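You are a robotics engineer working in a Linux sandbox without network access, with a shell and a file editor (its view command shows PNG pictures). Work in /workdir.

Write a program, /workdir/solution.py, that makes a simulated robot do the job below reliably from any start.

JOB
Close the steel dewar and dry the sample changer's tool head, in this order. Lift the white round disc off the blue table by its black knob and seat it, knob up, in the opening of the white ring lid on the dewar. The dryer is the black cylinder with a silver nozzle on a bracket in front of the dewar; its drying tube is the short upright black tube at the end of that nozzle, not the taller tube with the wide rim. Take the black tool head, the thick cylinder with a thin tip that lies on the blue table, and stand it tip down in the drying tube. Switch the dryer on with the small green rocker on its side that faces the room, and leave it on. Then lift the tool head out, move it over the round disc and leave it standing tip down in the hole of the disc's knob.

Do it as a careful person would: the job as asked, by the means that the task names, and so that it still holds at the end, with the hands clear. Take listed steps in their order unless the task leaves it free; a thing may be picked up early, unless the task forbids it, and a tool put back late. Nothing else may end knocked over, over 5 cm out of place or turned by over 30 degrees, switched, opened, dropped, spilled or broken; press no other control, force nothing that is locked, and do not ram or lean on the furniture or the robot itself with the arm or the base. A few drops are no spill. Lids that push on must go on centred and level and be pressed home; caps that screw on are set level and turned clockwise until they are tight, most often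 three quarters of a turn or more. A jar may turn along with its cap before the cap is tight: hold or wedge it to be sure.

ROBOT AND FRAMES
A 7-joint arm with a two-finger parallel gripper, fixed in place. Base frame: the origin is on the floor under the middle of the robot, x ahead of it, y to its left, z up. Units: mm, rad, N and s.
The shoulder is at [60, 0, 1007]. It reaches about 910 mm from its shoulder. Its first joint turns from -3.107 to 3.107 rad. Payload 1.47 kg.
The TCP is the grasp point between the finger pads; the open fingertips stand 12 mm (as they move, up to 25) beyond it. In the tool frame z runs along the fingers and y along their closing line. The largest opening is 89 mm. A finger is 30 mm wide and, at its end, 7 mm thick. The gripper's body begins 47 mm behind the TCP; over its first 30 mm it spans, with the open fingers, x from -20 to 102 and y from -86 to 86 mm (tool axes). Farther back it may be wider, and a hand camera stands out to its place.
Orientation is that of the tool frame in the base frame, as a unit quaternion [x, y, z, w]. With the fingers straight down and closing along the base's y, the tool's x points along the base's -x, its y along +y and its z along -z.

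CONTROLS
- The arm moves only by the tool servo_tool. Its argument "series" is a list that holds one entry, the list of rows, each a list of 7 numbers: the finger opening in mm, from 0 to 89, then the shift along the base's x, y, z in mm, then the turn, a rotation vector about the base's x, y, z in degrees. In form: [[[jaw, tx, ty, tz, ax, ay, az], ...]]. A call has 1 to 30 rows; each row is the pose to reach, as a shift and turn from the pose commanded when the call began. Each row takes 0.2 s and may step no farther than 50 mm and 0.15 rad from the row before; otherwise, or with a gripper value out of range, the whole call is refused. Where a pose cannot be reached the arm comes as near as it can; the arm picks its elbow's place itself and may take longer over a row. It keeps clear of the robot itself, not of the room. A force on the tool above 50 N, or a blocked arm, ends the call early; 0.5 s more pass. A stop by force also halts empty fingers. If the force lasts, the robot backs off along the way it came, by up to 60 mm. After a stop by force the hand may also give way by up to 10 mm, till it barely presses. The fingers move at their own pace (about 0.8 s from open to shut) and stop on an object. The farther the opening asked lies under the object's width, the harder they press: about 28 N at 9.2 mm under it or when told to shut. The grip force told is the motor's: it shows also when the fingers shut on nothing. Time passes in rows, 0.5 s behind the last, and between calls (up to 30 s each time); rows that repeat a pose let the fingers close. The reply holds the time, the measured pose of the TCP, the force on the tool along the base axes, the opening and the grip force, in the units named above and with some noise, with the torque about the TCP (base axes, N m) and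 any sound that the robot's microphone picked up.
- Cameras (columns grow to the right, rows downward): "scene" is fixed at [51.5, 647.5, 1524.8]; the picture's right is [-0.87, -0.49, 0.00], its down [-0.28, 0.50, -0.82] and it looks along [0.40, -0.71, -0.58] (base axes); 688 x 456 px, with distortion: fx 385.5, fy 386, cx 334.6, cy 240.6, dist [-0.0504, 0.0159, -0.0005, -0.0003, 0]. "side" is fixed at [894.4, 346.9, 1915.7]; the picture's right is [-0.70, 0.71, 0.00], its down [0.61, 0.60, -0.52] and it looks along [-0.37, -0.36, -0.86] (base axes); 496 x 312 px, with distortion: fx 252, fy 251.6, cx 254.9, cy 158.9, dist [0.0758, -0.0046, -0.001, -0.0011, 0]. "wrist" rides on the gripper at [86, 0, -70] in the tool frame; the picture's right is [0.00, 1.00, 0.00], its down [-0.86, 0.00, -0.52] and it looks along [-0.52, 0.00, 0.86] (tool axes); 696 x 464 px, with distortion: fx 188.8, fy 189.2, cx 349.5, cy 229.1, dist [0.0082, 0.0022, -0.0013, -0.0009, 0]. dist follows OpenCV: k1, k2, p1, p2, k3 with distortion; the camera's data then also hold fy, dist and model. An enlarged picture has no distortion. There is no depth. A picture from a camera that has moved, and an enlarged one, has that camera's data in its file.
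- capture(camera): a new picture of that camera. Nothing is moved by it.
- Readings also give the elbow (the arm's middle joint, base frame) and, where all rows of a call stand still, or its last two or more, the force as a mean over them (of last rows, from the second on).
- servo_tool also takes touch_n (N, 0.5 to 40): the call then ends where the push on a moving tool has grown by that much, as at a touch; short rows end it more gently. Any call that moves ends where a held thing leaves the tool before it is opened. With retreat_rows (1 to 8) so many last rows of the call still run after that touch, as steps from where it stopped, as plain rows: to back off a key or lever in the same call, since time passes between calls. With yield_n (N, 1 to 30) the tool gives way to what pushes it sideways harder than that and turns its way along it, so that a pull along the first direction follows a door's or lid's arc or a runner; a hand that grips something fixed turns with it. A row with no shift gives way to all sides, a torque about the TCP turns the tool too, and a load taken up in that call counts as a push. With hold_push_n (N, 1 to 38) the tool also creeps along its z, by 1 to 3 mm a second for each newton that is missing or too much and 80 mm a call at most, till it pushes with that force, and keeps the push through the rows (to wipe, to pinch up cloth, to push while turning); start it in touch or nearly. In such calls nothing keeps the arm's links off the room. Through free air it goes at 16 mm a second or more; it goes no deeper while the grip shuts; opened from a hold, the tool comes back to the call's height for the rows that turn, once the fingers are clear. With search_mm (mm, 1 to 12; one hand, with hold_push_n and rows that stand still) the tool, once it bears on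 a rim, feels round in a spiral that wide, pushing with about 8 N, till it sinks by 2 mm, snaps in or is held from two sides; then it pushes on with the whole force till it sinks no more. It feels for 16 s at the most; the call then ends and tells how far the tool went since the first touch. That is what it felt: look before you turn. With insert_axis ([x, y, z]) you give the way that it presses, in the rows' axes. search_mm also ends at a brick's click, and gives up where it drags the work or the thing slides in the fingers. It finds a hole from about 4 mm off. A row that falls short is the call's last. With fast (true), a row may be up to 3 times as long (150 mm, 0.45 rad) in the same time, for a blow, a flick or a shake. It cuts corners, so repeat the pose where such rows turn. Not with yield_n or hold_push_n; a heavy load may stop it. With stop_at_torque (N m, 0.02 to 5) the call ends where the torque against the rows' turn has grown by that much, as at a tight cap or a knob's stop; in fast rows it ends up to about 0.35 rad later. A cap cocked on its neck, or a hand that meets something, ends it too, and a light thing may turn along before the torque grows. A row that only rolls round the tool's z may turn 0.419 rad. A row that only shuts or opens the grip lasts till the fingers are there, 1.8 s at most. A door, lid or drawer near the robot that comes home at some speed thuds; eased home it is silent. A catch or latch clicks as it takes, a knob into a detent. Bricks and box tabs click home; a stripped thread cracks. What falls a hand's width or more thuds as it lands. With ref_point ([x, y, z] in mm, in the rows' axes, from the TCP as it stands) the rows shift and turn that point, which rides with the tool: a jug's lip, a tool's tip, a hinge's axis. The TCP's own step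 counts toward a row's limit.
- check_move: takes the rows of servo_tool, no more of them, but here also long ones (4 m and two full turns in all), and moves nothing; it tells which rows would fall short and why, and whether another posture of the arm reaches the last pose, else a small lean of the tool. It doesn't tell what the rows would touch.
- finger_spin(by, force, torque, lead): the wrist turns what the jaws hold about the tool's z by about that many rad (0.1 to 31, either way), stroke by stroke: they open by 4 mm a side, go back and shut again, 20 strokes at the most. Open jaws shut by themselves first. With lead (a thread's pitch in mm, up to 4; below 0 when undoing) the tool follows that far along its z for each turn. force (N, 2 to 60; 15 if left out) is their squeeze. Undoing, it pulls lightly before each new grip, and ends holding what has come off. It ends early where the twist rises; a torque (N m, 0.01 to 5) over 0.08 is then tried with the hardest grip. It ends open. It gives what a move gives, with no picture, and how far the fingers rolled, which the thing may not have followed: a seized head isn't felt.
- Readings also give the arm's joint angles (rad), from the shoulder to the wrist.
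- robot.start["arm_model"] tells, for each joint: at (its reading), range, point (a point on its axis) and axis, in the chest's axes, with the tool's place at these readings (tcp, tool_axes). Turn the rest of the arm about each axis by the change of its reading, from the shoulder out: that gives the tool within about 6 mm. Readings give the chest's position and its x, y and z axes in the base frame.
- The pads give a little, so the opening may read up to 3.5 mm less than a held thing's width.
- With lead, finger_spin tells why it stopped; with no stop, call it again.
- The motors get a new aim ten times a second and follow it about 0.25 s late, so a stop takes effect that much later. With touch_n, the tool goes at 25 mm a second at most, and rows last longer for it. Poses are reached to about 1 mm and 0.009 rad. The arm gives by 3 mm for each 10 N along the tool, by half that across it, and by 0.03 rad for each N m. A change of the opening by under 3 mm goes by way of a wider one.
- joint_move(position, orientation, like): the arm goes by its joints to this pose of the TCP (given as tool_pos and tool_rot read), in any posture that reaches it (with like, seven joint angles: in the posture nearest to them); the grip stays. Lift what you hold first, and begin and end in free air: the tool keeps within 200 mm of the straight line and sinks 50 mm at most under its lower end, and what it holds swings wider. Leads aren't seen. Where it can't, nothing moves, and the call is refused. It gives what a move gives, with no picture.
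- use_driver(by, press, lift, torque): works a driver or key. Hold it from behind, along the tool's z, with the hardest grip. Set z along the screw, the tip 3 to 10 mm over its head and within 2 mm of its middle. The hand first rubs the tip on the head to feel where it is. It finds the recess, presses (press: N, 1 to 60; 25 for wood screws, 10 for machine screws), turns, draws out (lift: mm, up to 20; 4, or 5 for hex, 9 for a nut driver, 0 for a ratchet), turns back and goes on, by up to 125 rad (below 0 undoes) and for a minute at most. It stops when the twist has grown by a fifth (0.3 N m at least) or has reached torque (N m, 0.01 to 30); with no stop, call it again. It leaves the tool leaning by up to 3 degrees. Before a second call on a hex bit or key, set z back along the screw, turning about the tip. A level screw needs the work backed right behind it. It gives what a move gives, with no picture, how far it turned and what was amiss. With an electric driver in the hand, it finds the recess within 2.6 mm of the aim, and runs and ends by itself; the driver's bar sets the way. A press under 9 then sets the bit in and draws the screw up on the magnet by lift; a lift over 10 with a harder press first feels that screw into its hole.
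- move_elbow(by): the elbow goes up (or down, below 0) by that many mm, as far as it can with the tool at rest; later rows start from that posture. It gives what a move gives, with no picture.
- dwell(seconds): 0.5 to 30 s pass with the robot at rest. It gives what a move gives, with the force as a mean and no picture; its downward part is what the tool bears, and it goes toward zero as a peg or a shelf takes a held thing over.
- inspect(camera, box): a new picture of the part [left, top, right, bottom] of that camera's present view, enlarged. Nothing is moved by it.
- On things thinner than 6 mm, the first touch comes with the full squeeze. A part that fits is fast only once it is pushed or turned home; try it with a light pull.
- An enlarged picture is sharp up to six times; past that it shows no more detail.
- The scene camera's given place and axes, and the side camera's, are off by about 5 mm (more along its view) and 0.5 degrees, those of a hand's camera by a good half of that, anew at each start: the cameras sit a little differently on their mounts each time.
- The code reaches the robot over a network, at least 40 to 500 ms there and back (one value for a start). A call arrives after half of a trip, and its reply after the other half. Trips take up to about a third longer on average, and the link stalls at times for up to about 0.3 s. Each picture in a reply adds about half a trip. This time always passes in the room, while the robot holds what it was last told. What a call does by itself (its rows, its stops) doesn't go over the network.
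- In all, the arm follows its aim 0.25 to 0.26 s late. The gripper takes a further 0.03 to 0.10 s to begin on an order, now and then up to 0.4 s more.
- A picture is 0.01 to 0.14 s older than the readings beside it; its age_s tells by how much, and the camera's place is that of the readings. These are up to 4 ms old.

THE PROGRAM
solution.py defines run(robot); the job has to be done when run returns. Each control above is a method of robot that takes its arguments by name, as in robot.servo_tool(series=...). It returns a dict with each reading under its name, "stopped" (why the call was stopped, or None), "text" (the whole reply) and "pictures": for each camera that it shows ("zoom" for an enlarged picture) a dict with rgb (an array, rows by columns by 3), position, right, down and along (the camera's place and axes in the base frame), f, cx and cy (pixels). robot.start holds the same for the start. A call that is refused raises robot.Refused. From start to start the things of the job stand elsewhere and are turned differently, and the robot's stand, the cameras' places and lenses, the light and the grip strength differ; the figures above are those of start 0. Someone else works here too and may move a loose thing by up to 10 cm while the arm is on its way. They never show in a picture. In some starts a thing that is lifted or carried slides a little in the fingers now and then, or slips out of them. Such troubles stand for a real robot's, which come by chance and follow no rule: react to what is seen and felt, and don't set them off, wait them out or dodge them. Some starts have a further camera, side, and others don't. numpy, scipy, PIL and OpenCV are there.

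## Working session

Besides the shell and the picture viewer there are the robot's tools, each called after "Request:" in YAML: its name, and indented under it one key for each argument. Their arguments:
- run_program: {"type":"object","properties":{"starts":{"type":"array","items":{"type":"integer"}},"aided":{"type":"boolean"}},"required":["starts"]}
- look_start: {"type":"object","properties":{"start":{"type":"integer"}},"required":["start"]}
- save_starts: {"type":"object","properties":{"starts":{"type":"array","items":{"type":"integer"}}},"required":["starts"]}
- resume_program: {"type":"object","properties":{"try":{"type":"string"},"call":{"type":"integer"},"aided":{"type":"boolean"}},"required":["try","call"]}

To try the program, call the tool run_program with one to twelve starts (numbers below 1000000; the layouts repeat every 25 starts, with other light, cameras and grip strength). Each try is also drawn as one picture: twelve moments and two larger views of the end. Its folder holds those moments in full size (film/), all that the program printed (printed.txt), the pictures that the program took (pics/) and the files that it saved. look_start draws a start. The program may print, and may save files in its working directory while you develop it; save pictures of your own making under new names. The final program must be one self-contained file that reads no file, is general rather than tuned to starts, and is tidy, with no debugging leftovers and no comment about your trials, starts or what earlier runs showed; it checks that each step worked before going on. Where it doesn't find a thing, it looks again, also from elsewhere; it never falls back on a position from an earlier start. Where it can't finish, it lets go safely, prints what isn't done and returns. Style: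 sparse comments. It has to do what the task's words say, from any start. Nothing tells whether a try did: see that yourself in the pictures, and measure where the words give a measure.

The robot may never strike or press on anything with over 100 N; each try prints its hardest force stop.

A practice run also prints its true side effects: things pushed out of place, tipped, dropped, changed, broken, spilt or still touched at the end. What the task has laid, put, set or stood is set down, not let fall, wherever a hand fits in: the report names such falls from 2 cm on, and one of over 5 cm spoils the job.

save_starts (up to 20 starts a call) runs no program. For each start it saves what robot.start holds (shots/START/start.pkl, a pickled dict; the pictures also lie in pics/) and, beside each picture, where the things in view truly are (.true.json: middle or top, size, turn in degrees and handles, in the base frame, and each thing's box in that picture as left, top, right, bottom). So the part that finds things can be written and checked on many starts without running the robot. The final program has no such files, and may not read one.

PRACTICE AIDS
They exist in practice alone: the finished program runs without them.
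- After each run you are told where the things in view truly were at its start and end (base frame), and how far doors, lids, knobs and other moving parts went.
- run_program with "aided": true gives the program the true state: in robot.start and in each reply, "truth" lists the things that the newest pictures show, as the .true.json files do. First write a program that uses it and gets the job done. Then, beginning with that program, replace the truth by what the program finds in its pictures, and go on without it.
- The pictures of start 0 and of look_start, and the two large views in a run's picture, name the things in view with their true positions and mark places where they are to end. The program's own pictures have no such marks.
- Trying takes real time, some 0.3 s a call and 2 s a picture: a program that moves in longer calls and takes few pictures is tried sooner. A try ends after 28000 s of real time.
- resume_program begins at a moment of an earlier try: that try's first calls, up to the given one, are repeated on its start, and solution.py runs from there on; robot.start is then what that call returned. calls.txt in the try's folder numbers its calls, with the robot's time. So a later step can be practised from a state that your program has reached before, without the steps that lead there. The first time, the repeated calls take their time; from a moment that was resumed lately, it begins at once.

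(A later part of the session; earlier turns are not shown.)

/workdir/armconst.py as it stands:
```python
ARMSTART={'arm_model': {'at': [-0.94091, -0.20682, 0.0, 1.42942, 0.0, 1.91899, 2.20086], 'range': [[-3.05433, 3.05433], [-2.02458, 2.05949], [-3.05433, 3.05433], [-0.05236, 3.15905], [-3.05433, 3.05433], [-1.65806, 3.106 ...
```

View /workdir/v/a.png

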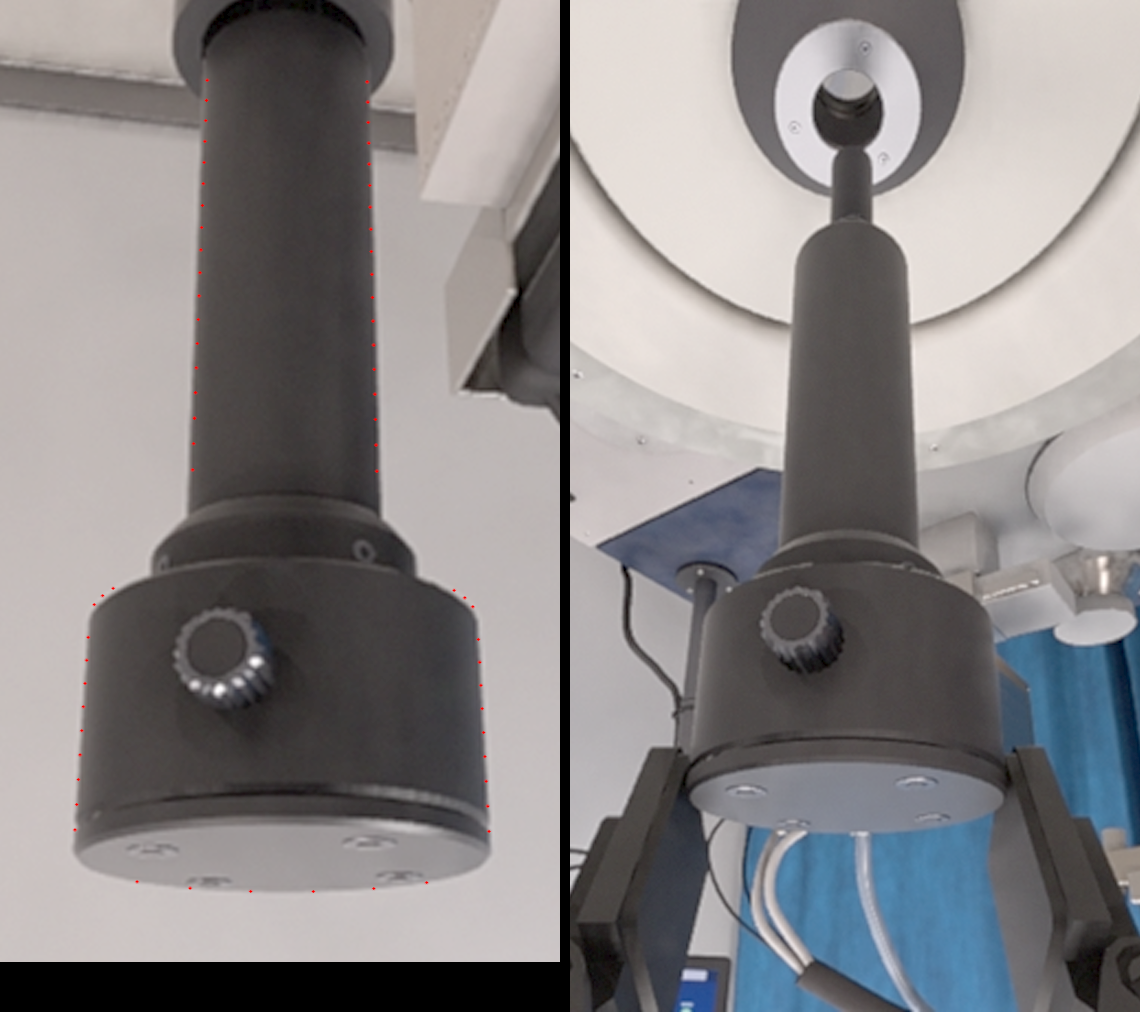

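```bash
cd /workdir && ls && wc -l src/*.py && cat src/a_base.py src/b_arm.py
```

```text
armconst.py
cal.pkl
dev.py
kin.py
lib0.py
logs.py
main.py
main_tube.py
meas.py
mk_aided.sh
mk_exp.sh
montage.py
pics
runs
shots
solution.py
src
start0
t1.py
t10.py
t11.py
t12.py
t13.py
t14.py
t2.py
t3.py
t4.py
t5.py
t6.py
t7.py
t8.py
t9.py
tools_list.py
v
   74 src/a_base.py
  135 src/aided_main.py
  156 src/b_arm.py
  156 src/c_vision.py
   33 src/dev_spy.py
   36 src/exp_main.py
  590 total
"""Close the dewar, dry the tool head and stand it in the disc. Units: mm, degrees, N."""
from copy import copy
from typing import NamedTuple

import cv2
import numpy as np
from scipy.ndimage import gaussian_filter1d
from scipy.optimize import least_squares
from scipy.spatial.transform import Rotation

UP = np.array([0.0, 0.0, 1.0])
OPEN, SHUT = 89.0, 0.0


class Trouble(Exception):
    """A step did not work out."""


def unit(v):
    v = np.asarray(v, float)
    return v / np.linalg.norm(v, axis=-1, keepdims=True)


def norm(v):
    return float(np.linalg.norm(v))


def dot(a, b):
    return (a * b).sum(-1)


def turn(vector):
    return Rotation.from_rotvec(vector, degrees=True).as_matrix()


def turn_vector(matrix):
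    return Rotation.from_matrix(matrix).as_rotvec(degrees=True)


def bearing(v):
    return float(np.degrees(np.arctan2(v[1], v[0])))


def heading(azimuth):
    return turn(azimuth * UP)[:, 0]


def angle(a, b):
    return float(np.degrees(np.arccos(np.clip(unit(a) @ unit(b), -1, 1))))


def wrap(degrees):
    return (degrees + 180) % 360 - 180


def swing(a, b):
    """The shortest rotation that takes direction a to direction b."""
    axis = np.cross(a, b)
    return turn(unit(axis) * angle(a, b)) if norm(axis) > 1e-9 else np.eye(3)


def aim(azimuth, tilt, roll=0.0):
    """Fingers tilted from straight down toward the azimuth; unrolled, the camera is on top."""
    return turn(azimuth * UP) @ turn([0, -tilt, 0]) @ np.diag([1.0, -1.0, -1.0]) @ turn(roll * UP)


def at_height(point, z):
    return np.array([point[0], point[1], z])


def fingertip(opening):
    """How far the fingertips stand beyond the TCP."""
    return float(np.interp(opening, [0, 28, 57, 72, 80, 89], [24.4, 25, 21.9, 18.1, 15.7, 12.4]))


class Kinematics:
    def __init__(self, start):
        model = start["arm_model"]
        chest, origin = np.array(start["chest axes"]).T, np.array(start["chest position"])
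        self.zero = np.array(model["at"])
        self.low, self.high = np.array(model["range"]).T
        self.points = np.array(model["point"]) @ chest.T + origin
        self.axes = unit(np.array(model["axis"]) @ chest.T)
        self.tcp = chest @ model["tcp"] + origin
        self.rot = Rotation.from_matrix(chest @ np.array(model["tool_axes"]).T).as_matrix()
        self.shoulder = self.points[0]

    def forward(self, q):
        steps = Rotation.from_rotvec(self.axes * (q - self.zero)[:, None]).as_matrix()
        rot, shift, points, axes = np.eye(3), np.zeros(3), [], []
        for point, axis, step in zip(self.points, self.axes, steps):
            points.append(rot @ point + shift)
            axes.append(rot @ axis)
            shift = shift + rot @ (point - step @ point)
            rot = rot @ step
        return rot @ self.tcp + shift, rot @ self.rot, np.array(points), np.array(axes)

    def _strain(self, q):
        """Residuals that favour an upright elbow, a plain wrist and room to the joints' ends."""
        room = np.minimum(q - self.low, self.high - q)
        stretch = max(0.0, 1.0 - q[3])
        return np.r_[q[2], 0.35 * q[4], 3 * np.maximum(0, 0.4 - room), 3 * stretch]

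    def posture(self, pos, rot, near):
        """The most comfortable joint angles for a pose and their cost, or (None, inf)."""
        def residuals(q):
            p, r = self.forward(q)[:2]
            return np.r_[p - pos, 4 * turn_vector(r @ rot.T), self._strain(q)]

        azimuth = np.radians(bearing(pos - self.shoulder))
        best = None, np.inf
        for roll in (0.0, 2.2, -2.2):
            seed = np.clip([azimuth, 0.3, 0, 1.6, 0, 0.9, roll], self.low + 0.1, self.high - 0.1)
            fit = least_squares(residuals, seed, bounds=(self.low, self.high), max_nfev=40, ftol=1e-4)
            cost = norm(fit.fun[6:]) ** 2 + 0.002 * norm(fit.x - near) ** 2
            if norm(fit.fun[:6]) < 1.5 and cost < best[1]:
                best = fit.x, cost
        return best


class Arm:
    def __init__(self, robot):
        self.robot = robot
        self.state = robot.start
        self.model = Kinematics(robot.start)
        self.jaw = OPEN
        self.heard = ""
        self.commanded = self.pos, self.rot

    @property
    def pos(self):
        return np.array(self.state["tool_pos"], float)

    @property
    def rot(self):
        return Rotation.from_quat(self.state["tool_rot"]).as_matrix()

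    @property
    def joints(self):
        return np.array(self.state["joint angles"], float)

    @property
    def opening(self):
        return self.state["opening"]

    def radial(self, point):
        return bearing(point - self.model.shoulder)

    def _note(self, reply, commanded):
        self.state = reply
        followed = not reply["stopped"] and self._is_at(*commanded)
        self.commanded = commanded if followed else (self.pos, self.rot)
        self.heard += " ".join(line for line in reply["text"].splitlines() if line.startswith("heard"))
        return reply["stopped"]

    def _rows(self, poses, **options):
        """Passes through the poses, one a row. Returns why it stopped early, or None."""
        for first in range(0, len(poses), 30):
            part, (pos, rot) = poses[first:first + 30], self.commanded
            rows = [[self.jaw, *(p - pos), *turn_vector(r @ rot.T)] for p, r in part]
            stopped = self._note(self.robot.servo_tool(series=[np.round(rows, 4).tolist()], **options), part[-1])
            if stopped:
                return stopped
        return None

    def line(self, pos, rot=None, step=25.0, touch=None):
        """Moves the TCP straight to a pose. Returns why it stopped early, or None."""
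        start, first = self.commanded
        twist = np.zeros(3) if rot is None else turn_vector(rot @ first.T)
        count = int(max(norm(pos - start) / step, norm(twist) / 5)) + 1
        poses = [(start + (pos - start) * k, turn(twist * k) @ first) for k in np.arange(1, count + 1) / count]
        return self._rows(poses, **({"touch_n": touch} if touch else {}))

    def move(self, pos, rot=None, step=25.0):
        """A straight move through free air that has to arrive."""
        rot = self.commanded[1] if rot is None else rot
        stopped = self.line(pos, rot, step)
        if stopped:
            raise Trouble("a move was stopped: " + stopped)
        if not self._is_at(pos, rot):
            self.travel(pos, rot)

    def _is_at(self, pos, rot):
        return norm(pos - self.pos) < 6 and norm(turn_vector(rot @ self.rot.T)) < 2.5

    def travel(self, pos, rot):
        """Goes by the joints, in short legs, to a comfortable posture at the pose."""
        start = self.joints
        goal = self.model.posture(pos, rot, start)[0]
        if goal is None:
            raise Trouble("a pose is out of reach")
        change = goal - start
        legs = int(abs(change[0] + change[2]) / 0.9) + 1
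        for leg in range(1, legs + 1):
            q = start + change * leg / legs
            p, r = (pos, rot) if leg == legs else self.model.forward(q)[:2]
            try:
                stopped = self._note(self.robot.joint_move(
                    position=p.tolist(), orientation=Rotation.from_matrix(r).as_quat().tolist(), like=q.tolist()), (p, r))
            except self.robot.Refused:
                count = int(np.abs(q - self.joints).sum() / 0.06) + 2
                path = np.linspace(self.joints, q, count)[1:]
                stopped = self._rows([self.model.forward(k)[:2] for k in path])
            if stopped:
                raise Trouble("a move was stopped: " + stopped)
        if not self._is_at(pos, rot):
            self.line(pos, rot)
        if not self._is_at(pos, rot):
            raise Trouble("the arm fell short of a pose")

    def within_reach(self, pos, rot):
        """The position, drawn toward the robot until the elbow stays well bent."""
        inward = -heading(self.radial(pos))
        for pull in range(0, 300, 30):
            q = self.model.posture(pos + pull * inward, rot, self.joints)[0]
            if q is not None and q[3] > 1.0:
                break
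        return pos + pull * inward

    def grip(self, opening):
        self.jaw = float(opening)
        self._rows([self.commanded])

    def rest(self, seconds):
        self._note(self.robot.dwell(seconds=seconds), self.commanded)

    def weight(self):
        self.rest(0.8)
        return -self.state["mean force"][2]
```

```bash
cd /workdir && cat src/c_vision.py && cat src/dev_spy.py && cat mk_exp.sh mk_aided.sh
```

```text
class Pose(NamedTuple):
    """Where a round thing is: a point on its axis, and the axis."""
    origin: np.ndarray
    axis: np.ndarray = UP

    def at(self, distance):
        return self.origin + distance * self.axis


class Picture:
    def __init__(self, data):
        self.rgb = np.asarray(data["rgb"], np.float32)
        self.eye = np.array(data["position"], float)
        self.axes = Rotation.from_matrix([data["right"], data["down"], data["along"]]).as_matrix()
        self.focal = np.array([data["f"], data.get("fy", data["f"])])
        self.middle = np.array([data["cx"], data["cy"]])
        self.dist = np.array(data.get("dist", np.zeros(5)), float)

    def remount(self, error):
        """Corrects the camera's place by a shift and a turn, both in its own axes."""
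        self.eye = self.eye + error[:3] @ self.axes
        self.axes = turn(error[3:]).T @ self.axes
        return self

    def project(self, points):
        local = (points - self.eye) @ self.axes.T
        xy = np.clip(local[..., :2] / np.maximum(local[..., 2:], 1e-3), -2.2, 2.2)
        k1, k2, p1, p2, _ = self.dist
        square = (xy * xy).sum(-1, keepdims=True)
        xy = xy * (1 + square * (k1 + square * k2) + 2 * xy @ [[p2], [p1]]) + square * [p2, p1]
        return self.middle + self.focal * xy

    def shades(self, points, tone):
        """A mix of the colour channels at points in the room; nan outside the picture."""
        pixels = self.project(points).astype(np.float32)
        return cv2.remap(self.rgb @ np.float32(tone), pixels, None, cv2.INTER_LINEAR, borderValue=np.nan)


class Shape:
    """The edges by which a round thing is known, as samples along its rims and walls."""

    def __init__(self, *edges, tone=(0.33, 0.34, 0.33)):
        self.level, self.radius, self.phase, self.light, self.cap, self.is_wall = np.vstack(edges).T
        self.tone = tone

    @staticmethod
    def ring(level, radius, light, count):
        """A whole circle; light is 1 where its outside is the lighter side, else -1."""
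        return [[level, radius, phase, light, 0, 0] for phase in np.arange(count) * 360 / count]

    @staticmethod
    def end(level, radius, cap, phases):
        """The outline of a dark cylinder's end that faces along (1) or against (-1) the axis."""
        return [[level, radius, side * phase, 1, cap, 0] for phase in phases for side in (1, -1)]

    @staticmethod
    def wall(first, last, radius, count):
        """Both sides of a dark cylinder."""
        return [[level, radius, side, 1, 0, 1] for level in np.linspace(first, last, count) for side in (1, -1)]

    def outline(self, pose, eye):
        """Edge points and, square to the line of sight, their directions toward the lighter side."""
        origin, axis = pose.origin[..., None, :], pose.axis[..., None, :]
        height = dot(eye - origin, axis)
        toward = eye - origin - height[..., None] * axis + 1e-6
        grazing = np.arccos(np.minimum(self.radius / np.linalg.norm(toward, axis=-1), 1))
        phase = np.radians(np.where(self.cap * (height - self.level) > 0, 180 - self.phase, self.phase))
        phase = np.where(self.is_wall, self.phase * grazing, phase)[..., None]
        radial = np.cos(phase) * unit(toward) + np.sin(phase) * np.cross(axis, unit(toward))
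        points = origin + self.level[:, None] * axis + self.radius[:, None] * radial
        across = unit(np.cross(np.where(self.is_wall[:, None], axis, np.cross(axis, radial)), points - eye))
        return points, across * (self.light * np.sign(dot(across, radial + self.cap[:, None] * axis)))[..., None]

    def match(self, picture, poses, reach):
        """For many poses, how well the shades this far to either side of the edges agree: -1 to 1."""
        origins, axes = np.broadcast_arrays(*poses)
        scores = []
        for k in range(0, len(origins), 4000):
            points, across = self.outline(Pose(origins[k:k + 4000], axes[k:k + 4000]), picture.eye)
            light, dark = (picture.shades(points + side * reach * across, self.tone) for side in (1, -1))
            scores.append(np.nan_to_num(np.tanh(8 * (light - dark) / (abs(light + dark) + 20))).mean(-1))
        return np.concatenate(scores)

    def search(self, picture, poses, reach, count=4):
        """The best few poses, well apart from each other."""
        origins, axes = np.broadcast_arrays(*poses)
        scores, found = self.match(picture, poses, reach), []
        for _ in range(count):
            k = scores.argmax()
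            if scores[k] > 0.2:
                found.append(Pose(origins[k], axes[k]))
            scores[(np.linalg.norm(origins - origins[k], axis=1) < 3 * reach) & (axes @ axes[k] > 0.99)] = 0
        return found

    def edges(self, picture, pose, reach):
        """Model points, the planes of sight of the edges seen near them, and each point's gap to its plane."""
        points, across = self.outline(pose, picture.eye)
        pixel = norm(points.mean(0) - picture.eye) / picture.focal[0]
        steps = np.arange(-reach - 2 * pixel, reach + 2 * pixel, pixel / 4)
        shades = picture.shades(points[:, None] + steps[:, None] * across[:, None], self.tone)
        seen = np.isfinite(shades).all(1)
        points, across, shades = points[seen], across[seen], shades[seen]
        slope = gaussian_filter1d(shades, 4, order=1)
        peak = (slope > np.roll(slope, 1, 1)) & (slope >= np.roll(slope, -1, 1)) & (abs(steps) < reach + pixel)
        strength = peak * 14 * slope / (abs(shades) + 25)
        best = (np.sqrt(np.maximum(strength, 0)) / (1 + (steps / (reach + pixel)) ** 2)).argmax(1)
        clear = strength[np.arange(len(best)), best] > 0.06
        return points[clear], across[clear], -steps[best[clear]], max(pixel, 0.4), seen.sum()

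    def fit(self, pictures, pose, slack, reach=6.0, mount_slack=(1e-6, 1e-6)):
        """Refines a pose. slack is how far it may be off: sideways, in height, in tilt and in heading.
        Returns the pose, the share of the edges that agree with it, and the camera's mounting error."""
        stiffness = 1 / np.repeat([*slack, *mount_slack], [2, 1, 2, 1, 3, 3]) ** 2
        total = np.zeros(12)
        for window in np.r_[reach, np.geomspace(reach, 1.0, 5), 1.0]:
            views = [copy(picture).remount(total[6:]) for picture in pictures]
            rows, gaps, pixels, seen = [], [], [], 0
            for view in views:
                points, across, gap, pixel, count = self.edges(view, pose, window)
                spin = np.radians(np.cross(points - pose.origin, across))
                pan = np.radians(np.cross(across, points - view.eye))
                rows.append(np.hstack([across, spin, -across @ view.axes.T, pan @ view.axes.T]))
                gaps.append(gap)
                pixels.append(np.full(len(gap), pixel))
                seen += max(count, 0.7 * len(self.level))
            rows, gaps, pixels = np.vstack(rows), np.concatenate(gaps), np.concatenate(pixels)
            step = np.zeros(12)
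            for scale in np.geomspace(window / 2, window / 8, 6):
                weights = 1 / (1 + ((gaps + rows @ step) / (scale + pixels / 3)) ** 2) ** 2 / pixels ** 2
                step = -np.linalg.solve(rows.T * weights @ rows + np.diag(stiffness),
                                        rows.T * weights @ gaps + stiffness * total)
            total += step
            pose = Pose(pose.origin + step[:3], turn(step[3:6]) @ pose.axis)
        return pose, (abs(gaps + rows @ step) < 0.8 * pixels + 0.2).sum() / seen, total[6:]


def grid(centre, half, step):
    """Points of a level circular patch."""
    ticks = np.arange(-half, half + step / 2, step)
    offsets = np.stack(np.meshgrid(ticks, ticks, [0.0]), -1).reshape(-1, 3)
    return centre + offsets[np.linalg.norm(offsets, axis=1) <= half + step / 2]


# Origins: the seat in the lid, the underside of the disc, the tube's mouth, the shoulder behind the tool's tip.
LID = Shape(Shape.ring(-2.3, 84.6, 1, 60), Shape.ring(9.8, 157.2, -1, 60))
KNOB_EDGES = Shape.ring(11.9, 35.8, 1, 32) + Shape.ring(31, 21.4, -1, 24) + Shape.ring(31, 10.5, 1, 16)
DISC = Shape(KNOB_EDGES, Shape.ring(6.6, 95, -1, 48))
TUBE = Shape(Shape.ring(0, 14.5, 1, 36), Shape.ring(0, 19.8, 1, 24))
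SHAFT_EDGES = (Shape.end(-139.5, 28, -1, (10, 30, 50)) + Shape.wall(-136, -109, 28, 9)
               + Shape.end(-106, 28, 1, (55, 62, 70)) + Shape.wall(-81, -5, 14.1, 18))
TIP_EDGES = Shape.end(-0.2, 14.1, 1, (40, 48, 55)) + Shape.wall(11, 43, 5.7, 9) + Shape.end(45, 5.7, 1, (5, 20, 35))
NOT_BLACK = (-0.5, 0, 1.5)
TOOL = Shape(SHAFT_EDGES, TIP_EDGES, tone=NOT_BLACK)
STANDING_TOOL = Shape(SHAFT_EDGES, tone=NOT_BLACK)

import pickle as _pickle
_TRACE = []
def trace(*a): _TRACE.append(' '.join(str(x) for x in a))
class Spy:
    def __init__(self, robot):
        self.r = robot; self.Refused = robot.Refused; self.start = dict(robot.start); self.n = 0; self.log = []
        if 'arm_model' not in self.start: self.start.update(ARMSTART)
        self.truth = {t['name']: t for t in robot.start.get('truth', [])}
        self.tag = 'start'; self.last = robot.start
        self._keep('start', {}, robot.start)
    def _keep(self, name, kw, o):
        self.log.append(dict(call=name, tag=self.tag, kw={k: v for k, v in kw.items() if k != 'series'}, out={k: v for k, v in o.items() if k != 'pictures'},
                             pics={k: {**{a: b for a, b in p.items() if a != 'rgb'}, 'png': cv2.imencode('.jpg', p['rgb'], [1, 98, cv2.IMWRITE_JPEG_SAMPLING_FACTOR, cv2.IMWRITE_JPEG_SAMPLING_FACTOR_444])[1] if SAVE_PICS else None} for k, p in o.get('pictures', {}).items()}, last={k: v for k, v in self.last.items() if k not in ('pictures', 'truth')}))
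    def save(self):
        _pickle.dump(self.log, open('log.pkl', 'wb')); open('trace.txt', 'w').write('\n'.join(_TRACE) + '\n')
    def __getattr__(self, name):
        def call(**kw):
            self.n += 1
            try: o = getattr(self.r, name)(**kw)
            except self.r.Refused as e:
                trace('#%d %s REFUSED %s' % (self.n, name, e)); raise
            self.truth.update({t['name']: t for t in o.get('truth', [])})
            if 'tool_pos' in o:
                self.last = o
                extra = [l for l in o['text'].splitlines() if l.startswith(('heard', 'out of'))]
                trace('#%d %s t=%.0f p=%s F=%s o=%s q=%s %s %s' % (self.n, name[:5], o['t'], o['tool_pos'], o['ft_force'], o['opening'], np.round(o['joint angles'], 2).tolist(), (o['stopped'] or '')[:90], extra or ''))
            else:
                trace('#%d %s %s' % (self.n, name, self.tag), *['| %s %s t%s y%s' % (t['name'], t.get('centre'), t.get('tilt'), t.get('yaw')) for t in o.get('truth', []) if t['name'] in ('round disc', 'tool head')])
            self._keep(name, kw, o)
            return o
        return call
SAVE_PICS = False
cat src/a_base.py src/b_arm.py armconst.py src/dev_spy.py src/exp_main.py > solution.py
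cat src/a_base.py src/b_arm.py armconst.py src/dev_spy.py src/aided_main.py > solution.py
```

```bash
cd /workdir && cat src/aided_main.py && cat dev.py logs.py montage.py
```

```text
def run(robot):
    robot = Spy(robot)
    try: aided(robot)
    except Trouble as e: print('TROUBLE', e)
    finally: robot.save()

def aided(robot):
    arm = Arm(robot); T = robot.truth
    CAM = np.array([86.3, 0, -70.4]); AX = np.array([[0, 1, 0], [-.8557, 0, -.5175], [-.5175, 0, .8557]])
    def shot(tag, p=None, size=None):
        robot.tag = tag
        if p is None: return robot.capture(camera='wrist')
        P = np.atleast_2d(p); d = ((P - arm.pos) @ arm.rot - CAM) @ AX.T
        uv = d[:, :2] / d[:, 2:] * 189 + [349.5, 229.1]; r = size * 189 / d[:, 2:] * np.linalg.norm(d, axis=1, keepdims=True) / d[:, 2:]
        box = np.clip(np.r_[(uv - r).min(0), (uv + r).max(0)], 0, [695, 463, 695, 463])
        return robot.inspect(camera='wrist', box=[int(v) for v in box])
    def true(n):
        t = T[n]; trace('   TRUE', n, t.get('centre'), t.get('tilt'), t.get('yaw')); return np.array(t.get('centre', t.get('top')), float)
    def view(target, rot, dist, up=0):
        a = np.radians(31.2 - up); return target - dist * rot @ [-np.sin(a), 0, np.cos(a)] - rot @ CAM
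    D = true('ring lid seat'); yaw = T['ring lid seat']['yaw'] + 90; S = turn(yaw * UP)
    for k, (az, tilt) in enumerate([(0, 35), (-70, 35), (0, 8), (70, 35)]):
        R = aim(arm.radial(D) + az, tilt); arm.travel(arm.within_reach(view(D, R, 270, 8), R), R)
        shot('lidwide%d' % k)
        shot('lid%d' % k, D, 175)
    tube = at_height(D + S @ [-244, -386, 0], 927.5)
    R = aim(arm.radial(tube), 42); arm.travel(view(tube, R, 300), R)
    shot('tubewide'); shot('tube0', tube, 80)
    K = at_height(D + S @ [0, 400, 0], 808)
    R = aim(arm.radial(K), 31); arm.travel(view(K, R, 400), R)
    shot('tablewide')
    for attempt in range(3):
        K = at_height(true('round disc'), 808)
        R = aim(yaw + 90, 3)
        arm.travel(arm.within_reach(K + [0, 0, 270] + S @ [-30, 0, 0], R), R)
        arm.jaw = 80; arm.move(K + [0, 0, 110] - R[:, 2] * 18.5, R)
        shot('dischover', K, 120)
        K = at_height(true('round disc'), 808)
        arm.move(K + [0, 0, 30] - R[:, 2] * 18.5, R)
        arm.line(K - [0, 0, 8] - R[:, 2] * 18.5, R, step=3, touch=3)
        shot('discdown', K, 110)
        if norm(true('round disc')[:2] - K[:2]) > 4:
            print('MOVED disc', true('round disc') - K); arm.move(arm.pos + 100 * UP); continue
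        arm.line(arm.pos + 2.3 * UP, R); arm.grip(0)
        try:
            arm.move(arm.pos + 15 * UP, step=4); trace('weight', arm.weight())
            shot('discheld', arm.pos + R[:, 2] * 18.5, 110); true('round disc')
            away = max(0, 350 - norm((K - D)[:2])) * unit(at_height(K - D, 0))
            arm.move(arm.pos + away + 20 * UP)
            arm.move(at_height(arm.pos, 1085))
            R = aim(arm.radial(D), 3); true('round disc')
            arm.travel(arm.within_reach(at_height(D, 1085), R), R)
            arm.move(D + [0, 0, 8 + 22] - R[:, 2] * 18.5, R)
            shot('discabove', arm.pos + R[:, 2] * 18.5, 110)
            off = true('round disc') - arm.pos
            arm.move(at_height(D - off, arm.pos[2]), R)
            arm.line(arm.pos - 28 * UP, R, step=2, touch=4)
            shot('discin', D, 110); true('round disc')
            print('disc placed', true('round disc') - D)
            arm.grip(82); arm.move(arm.pos + 25 * UP)
            arm.jaw = 89
            R = aim(arm.radial(D), 30); arm.move(arm.within_reach(view(D, R, 250), R), R)
            shot('discseated', D, 120); true('round disc')
            break
        except Trouble as e:
            print('LOST', e, arm.pos, arm.heard); arm.rest(1); shot('lost'); robot.capture(camera='scene'); true('round disc')
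            arm.grip(89); arm.move(at_height(arm.pos, 1100))
    H = at_height(D + S @ [-27, 640, 0], 820)
    R = aim(arm.radial(H), 35); arm.travel(view(H, R, 380), R)
    shot('toolwide'); shot('toolzoom', H, 130)
    def hold(tag):
        c = arm.pos + arm.rot @ [0, 0, 5]; a = arm.rot @ [np.sin(np.radians(40)), 0, np.cos(np.radians(40))]
        shot(tag, [c + a * 10, c + a * 170], 30)
    def insert(hole, tag):
        R = aim(arm.radial(hole) - 20, 40, 180)
        arm.travel(arm.within_reach(at_height(hole, 1250), R), R)
        arm.move(hole + [0, 0, 175 + (60 if tag == 'tube' else 35)], R)
        hold(tag + 'above'); c = true('tool head'); t = T['tool head']['tilt']
        if t > 2:
            sign = np.sign((c - arm.pos) @ heading(bearing(R[:, 2])) - 3); print('SLID', tag, t, sign, np.round((c - arm.pos) @ R))
            R = aim(bearing(R[:, 2]), 40 - sign * t, 180); arm.move(arm.pos + 10 * UP, R); hold(tag + 'above2'); c = true('tool head')
        off = c - arm.pos - 92.5 * UP
        arm.move(hole + 10 * UP - off, R)
        hold(tag + 'near'); true('tool head')
        arm.line(hole - 52 * UP - off, R, step=3, touch=4)
        hold(tag + 'in'); true('tool head')
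        arm.grip(89); arm.rest(1); true('tool head')
        g = arm.pos
        arm.move(g - R[:, 2] * 30 - heading(bearing(R[:, 2])) * 45, R)
        shot(tag + 'stands', [hole, hole + 130 * UP], 45); true('tool head')
        return g, R
    for attempt in range(3):
        H = true('tool head'); az = T['tool head']['yaw'] + 90 + 31
        a = heading(az) * np.cos(np.radians(7)) - UP * np.sin(np.radians(7))
        R = aim(az, 43); g = at_height(H - a * 76.5, 830) - R[:, 2] * 5
        arm.travel(g - R[:, 2] * 80, R)
        shot('toolpre', [H - a * 90, H + a * 90], 35)
        if norm(true('tool head') - H) > 3: print('MOVED tool pre', true('tool head') - H, T['tool head']['yaw']); continue
        arm.line(g, R, step=10, touch=5)
        hold('toolat')
        if norm(true('tool head') - H) > 3:
            print('MOVED tool at', true('tool head') - H, T['tool head']['yaw']); arm.move(g - R[:, 2] * 80); continue
        arm.grip(0)
        try:
            arm.move(arm.pos + 30 * UP, step=6); trace('weight', arm.weight())
            hold('toolheld'); true('tool head')
            arm.move(arm.pos + 150 * UP)
            arm.travel(arm.within_reach(at_height(arm.pos, 1230), R), R)
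            g, R = insert(tube, 'tube')
            break
        except Trouble as e:
            print('LOST', e, arm.pos, arm.heard); arm.rest(1); shot('lost'); robot.capture(camera='scene'); true('tool head')
            arm.grip(89); arm.move(at_height(arm.pos, max(arm.pos[2], 1000)))
    back, Rt = arm.pos, R
    arm.move(back + S @ [-100, 0, 50]); arm.grip(0)
    SW = at_height(D + S @ [-285, -230, 0], 863)
    R = aim(yaw - 12, 55); e = R @ [15, 0, 24.4]; out = -heading(yaw)
    arm.travel(SW + 90 * out + 200 * UP - e, R)
    shot('switchwide'); shot('switch0', SW, 70)
    arm.move(SW + 70 * out + 6 * UP - e, R)
    shot('switch1', SW, 45)
    arm.move(SW + 12 * out + 6 * UP - e, R)
    arm.line(SW - 8 * out + 6 * UP - e, R, step=1.5, touch=6)
    arm.move(SW + 70 * out + 6 * UP - e, R)
    shot('switch2', SW, 45); print('SWITCH', T.get('dryer switch', {}).get('now'))
    arm.move(SW + 90 * out + 200 * UP - e, R); arm.grip(89)
    arm.travel(back + S @ [-100, 0, 50], Rt); arm.move(back, Rt)
    shot('tubestands2', [tube, tube + 130 * UP], 45); c = true('tool head')
    g = g + at_height((c - tube) * 1.8, 0)
    arm.line(g, Rt, step=10, touch=5); hold('regrip'); arm.grip(0)
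    arm.move(arm.pos + 70 * UP, step=8); hold('toolheld2'); true('tool head')
    arm.move(arm.within_reach(at_height(arm.pos, 1250), Rt))
    insert(at_height(true('round disc'), 1039), 'knob')
    arm.move(arm.pos + 60 * UP - heading(bearing(arm.rot[:, 2])) * 60)
import glob, time, logs, pickle
for f in ('src/a_base.py','src/b_arm.py','src/c_vision.py'): exec(compile(open(f).read(),f,'exec'))
from montage import montage
np.set_printoptions(precision=2,suppress=True,linewidth=170)
def pic(e,mount=None):
    p=Picture(logs.rgb(e)); del e['pic']['rgb']
    return p.remount(mount) if mount is not None and e['name'] in('wrist','zoom') else p
def draw(p,*items,scale=1):
    im=np.ascontiguousarray(p.rgb[...,::-1].astype(np.uint8)); im=cv2.resize(im,None,fx=scale,fy=scale,interpolation=cv2.INTER_CUBIC)
    for k,(sh,pose) in enumerate(items):
        for u in p.project(sh.outline(pose,p.eye)[0]): cv2.circle(im,tuple(int(v) for v in np.round(((u+.5)*scale-.5)*16)),16,[(0,0,255),(0,255,0),(255,0,255)][k%3],-1,cv2.LINE_AA,4)
    return im
def true(e,n): t=e['truth'][n]; return np.array(t.get('centre',t.get('top')),float)
def calib(run):
    L=logs.load(run); E=[e for e in L if e['tag'] in('lid0','lid1','lid2','lid3')]
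    return L,LID.fit([pic(e) for e in E],Pose(true(E[0],'ring lid seat')+[2,-2,0]),(20,.1,.01,.01),8,(5,.5))
import os
_cal={}
if os.path.exists('cal.pkl'): _cal=pickle.load(open('cal.pkl','rb'))
def mount(run):
    if run not in _cal: _cal[run]=calib(run)[1][2]; pickle.dump(_cal,open('cal.pkl','wb'))
    return logs.load(run),_cal[run]
import pickle, glob, os, cv2, json, numpy as np
def load(run):
    """list of (tag, pic dict with rgb, last readings, truth dict, file)"""
    L=pickle.load(open(run+'/log.pkl','rb'))
    files=sorted(glob.glob(run+'/pics/*.png'))
    files=[f for f in files if not os.path.basename(f).startswith('000_')]
    out=[]; k=0; T={}
    for i,l in enumerate(L):
        T=dict(T); T.update({t['name']:t for t in l['out'].get('truth',[])})
        for name,p in l['pics'].items():
            if i==0: f=run+'/pics/000_%s.png'%name
            else:
                if k>=len(files): continue
                f=files[k]; k+=1
            p=dict(p); p['file']=f
            out.append(dict(tag=l['tag'],name=name,pic=p,last=l['last'],truth=T,seen={t['name']:t for t in l['out'].get('truth',[])},file=f))
    return out
def rgb(e):
    e['pic']['rgb']=cv2.imread(e['file'])[...,::-1].copy(); return e['pic']
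def get(run,tag):
    return [e for e in load(run) if e['tag']==tag]
if __name__=='__main__':
    import sys
    from montage import montage
    runs=sys.argv[3].split(','); tags=sys.argv[4:]
    fs=[e['file'] for r in runs for t in tags for e in get('runs/'+r,t)]
    print(fs); montage(fs,'v/a.png',int(sys.argv[1]),float(sys.argv[2]))
import sys,cv2,numpy as np
def montage(files,out,cols=2,scale=1.0):
    ims=[cv2.imread(f) if isinstance(f,str) else f for f in files]
    ims=[cv2.resize(i,None,fx=scale,fy=scale,interpolation=cv2.INTER_AREA if scale<1 else cv2.INTER_CUBIC) for i in ims]
    h=max(i.shape[0] for i in ims); w=max(i.shape[1] for i in ims)
    rows=(len(ims)+cols-1)//cols
    M=np.zeros((rows*h,cols*w,3),np.uint8)
    for k,i in enumerate(ims):
        M[k//cols*h:k//cols*h+i.shape[0],k%cols*w:k%cols*w+i.shape[1]]=i
    cv2.imwrite(out,M)
if __name__=='__main__':
    montage(sys.argv[4:],sys.argv[1],int(sys.argv[2]),float(sys.argv[3]))
```

```bash
cd /workdir && cat t13.py && echo ---- && cat t14.py && echo ---- && cat t12.py && ls runs runs/014_start1 && cat shots/0/pics/000_scene.true.json | head -150
```

```text
from dev import *
ims=[]
def best(sh,p,poses,reach,slack):
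    c=sh.search(p,poses,reach,6); out=sorted([sh.fit([p],k,slack,reach+1)[:2] for k in c],key=lambda o:-o[1]); return out
for run in sorted(glob.glob('runs/01[34]_*')):
    L,m=mount(run)
    for e in L:
        tag=e['tag']; t0=time.time()
        if tag in('toolheld','tubeabove','tubeabove2','tubenear','toolheld2','knobabove','knobabove2','knobnear'):
            if e['last']['opening']<40: continue
            p=pic(e,m); pos=np.array(e['last']['tool_pos']); R=Rotation.from_quat(e['last']['tool_rot']).as_matrix()
            th,x,z=np.mgrid[15:65:1.5,-20:21:3,-15:30:3].reshape(3,-1); ax=np.c_[np.sin(np.radians(th)),0*th,np.cos(np.radians(th))]
            out=best(TOOL,p,Pose(pos+(np.c_[x,0*x,z]+123*ax)@R.T,ax@R.T),2.5,(20,20,10,10)); po,q=out[0]
            a=po.axis@R; c=true(e,'tool head')
            print(run[5:],'%-10s'%tag,'head',(po.at(-123)-pos)@R,'th %.1f side %.1f'%(np.degrees(np.arctan2(a[0],a[2])),np.degrees(a[1])),'tilt %.1f/%d'%(angle(po.axis,-UP),e['truth']['tool head']['tilt']),'dc',(po.at(-47)-c)@R,np.array([o[1] for o in out[:4]]),'%.1fs'%(time.time()-t0))
            if tag=='knobnear' or q<.6: ims.append(draw(p,(TOOL,po)))
        if tag in('tubestands','regrip','knobstands'):
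            c=true(e,'tool head')
            if c[2]<900: continue
            p=pic(e,m); hole=at_height(true(e,'drying tube'),927) if tag!='knobstands' else at_height(true(e,'round disc'),1039)
            ax=unit(grid(-139*UP,30,2.5))
            out=best(STANDING_TOOL,p,Pose(hole,ax),2.5,(4,1,10,10))
            if not out: print(run,tag,'none'); continue
            po,q=out[0]
            print(run[5:],'%-10s'%tag,po.origin-hole,'tilt %.1f/%d'%(angle(po.axis,-UP),e['truth']['tool head']['tilt']),'dc',(po.at(-47)-c),np.array([o[1] for o in out[:4]]),'%.1fs'%(time.time()-t0))
            if tag=='knobstands': ims.append(draw(p,(STANDING_TOOL,po)))
montage(ims[:9],'v/a.png',3,.8)
----
from dev import *
ims=[]
for run in ('runs/014_start3','runs/014_start7','runs/014_start9'):
    L,m=mount(run)
    E=[e for e in L if e['tag'] in('tubestands','regrip')]; P=[pic(e,m) for e in E]
    po,q,_=STANDING_TOOL.fit(P,Pose(at_height(true(E[0],'tool head'),928),-UP),(10,3,.001,1),4)
    print(run,po.origin-true(E[0],'tool head'),q)
    for p in P:
        out=[]
        for s,r in [(-135,28),(-125,28),(-115,28),(-109,28),(-100,19.5),(-97,19.5)]+[(s,14.1) for s in range(-80,0,10)]:
            g=Shape(Shape.wall(s-1,s+1,r,3),tone=NOT_BLACK).edges(p,po,1.2)[2]
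            out.append(r-g.mean() if len(g)==6 else np.nan)
        print(np.array(out))
p=P[0]; e=E[0]
uv=p.project(np.array([po.at(-145),po.at(5)])); im=draw(p,(STANDING_TOOL,po),scale=3)
a=im[int(uv[1,1]*3)-40:int(uv[0,1]*3)+60,int(uv[0,0]*3)-280:int(uv[0,0]*3)+280]
e=[e for e in L if e['tag']=='knobabove2'][0]; b=cv2.resize(pic(e).rgb[...,::-1].astype(np.uint8),None,fx=2.2,fy=2.2,interpolation=cv2.INTER_CUBIC)[:,480:1050]
g=lambda i:(255*(i/255.)**.6).astype(np.uint8)
montage([g(a),g(b)],'v/a.png',2,1)
----
from dev import *
import warnings; warnings.simplefilter('ignore')
d=np.array([28.1,14.0,5.65,-.6,33,138.5,184.])
def parts(d): return [Shape.wall(3,30,d[0],8),Shape.wall(58,134,d[1],18),Shape.wall(150,182,d[2],8),Shape.end(d[3],d[0],-1,(10,30,50)),Shape.end(d[4],d[0],1,(55,70)),Shape.end(d[5],d[1],1,(40,55)),Shape.end(d[6],d[2],1,(5,20,35))]
sets=[]
for run in sorted(glob.glob('runs/01[34]_*')):
    L,m=mount(run)
    E=[e for e in L if e['tag'] in('toolzoom','toolpre','toolat')]
    if len(E)<3: continue
    c=true(E[0],'tool head'); az=E[0]['truth']['tool head']['yaw']+90+31.2
    a=heading(az)*np.cos(np.radians(7))-UP*np.sin(np.radians(7)); sets.append([run,'lie',[pic(e,m) for e in E],Pose(c-92.5*a-4*UP,a),c])
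    for tags in (('tubestands','tubestands2','regrip'),('knobin','knobstands')):
        E=[e for e in L if e['tag'] in tags]
        if len(E)<2 or E[-1]['truth']['tool head']['tilt']>2 or true(E[-1],'tool head')[2]<900: continue
        c=true(E[0],'tool head'); sets.append([run,tags[0],[pic(e,m) for e in E],Pose(c+92.5*UP,-UP),c])
for it in range(4):
    T=Shape(*parts(d),tone=TOOL.tone); G={}
    for s in sets:
        s[3],q,_=T.fit(s[2],s[3],(20,20,10),5 if it==0 else 2)
        for p in s[2]: G.setdefault(s[1],[]).append([np.median(Shape(k,tone=TOOL.tone).edges(p,s[3],1.5)[2]) for k in parts(d)])
        if it==3: print(s[0],s[1],s[3].origin[2].round(1),s[3].at(184)[2].round(1),s[3].at(92.5)-s[4],'tilt %.1f q %.2f'%(angle(s[3].axis,-UP),q))
    for k in G: print(k,np.nanmedian(G[k],0))
    g=np.nanmedian(sum(G.values(),[]),0); d=d-g*[1,1,1,-1,1,1,0]; print(d)
ims=[draw(p,(T,s[3])) for s in sets if s[1]!='lie' and s[0].endswith('3') for p in s[2]]
montage(ims[:6],'v/a.png',3,.8)
runs:
003_start15
003_start2
003_start8
004_start13
005_start13
006_start13
007_start13
008_start13
009_start13
010_start13
011_start13
012_start13
013_start0
013_start19
013_start4
014_start1
014_start10
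014_start3
014_start4
014_start5
014_start6
014_start7
014_start9
015_start7
016_start10
016_start4
017_start10
017_start2
017_start4

runs/014_start1:
calls.txt
film
film.png
log.pkl
pics
printed.txt
solution.py
trace.txt
{"time_s": 0.0, "things": [{"name": "round disc", "centre": [680.0, 203.0, 815.0], "size": [190.0, 190.0, 31.0], "yaw": 91.0, "tilt": 0, "foot_top_z": [800.0, 831.0], "box": [168, 289, 245, 346]}, {"name": "ring lid seat", "top": [679.0, -218.0, 1008.0], "size": [192.0, 192.0], "yaw": -90.0}, {"name": "tool head", "centre": [652.0, 422.0, 825.0], "size": [66.0, 57.0, 185.0], "yaw": -90.0, "tilt": 83, "foot_top_z": [776.0, 873.0], "box": [97, 361, 190, 392]}, {"name": "drying tube", "top": [435.0, -604.0, 882.0], "size": [29.0, 29.0], "yaw": -90.0}, {"name": "disc port", "top": [680.0, 203.0, 786.0], "size": [21.0, 21.0], "yaw": 91.0}]}
```

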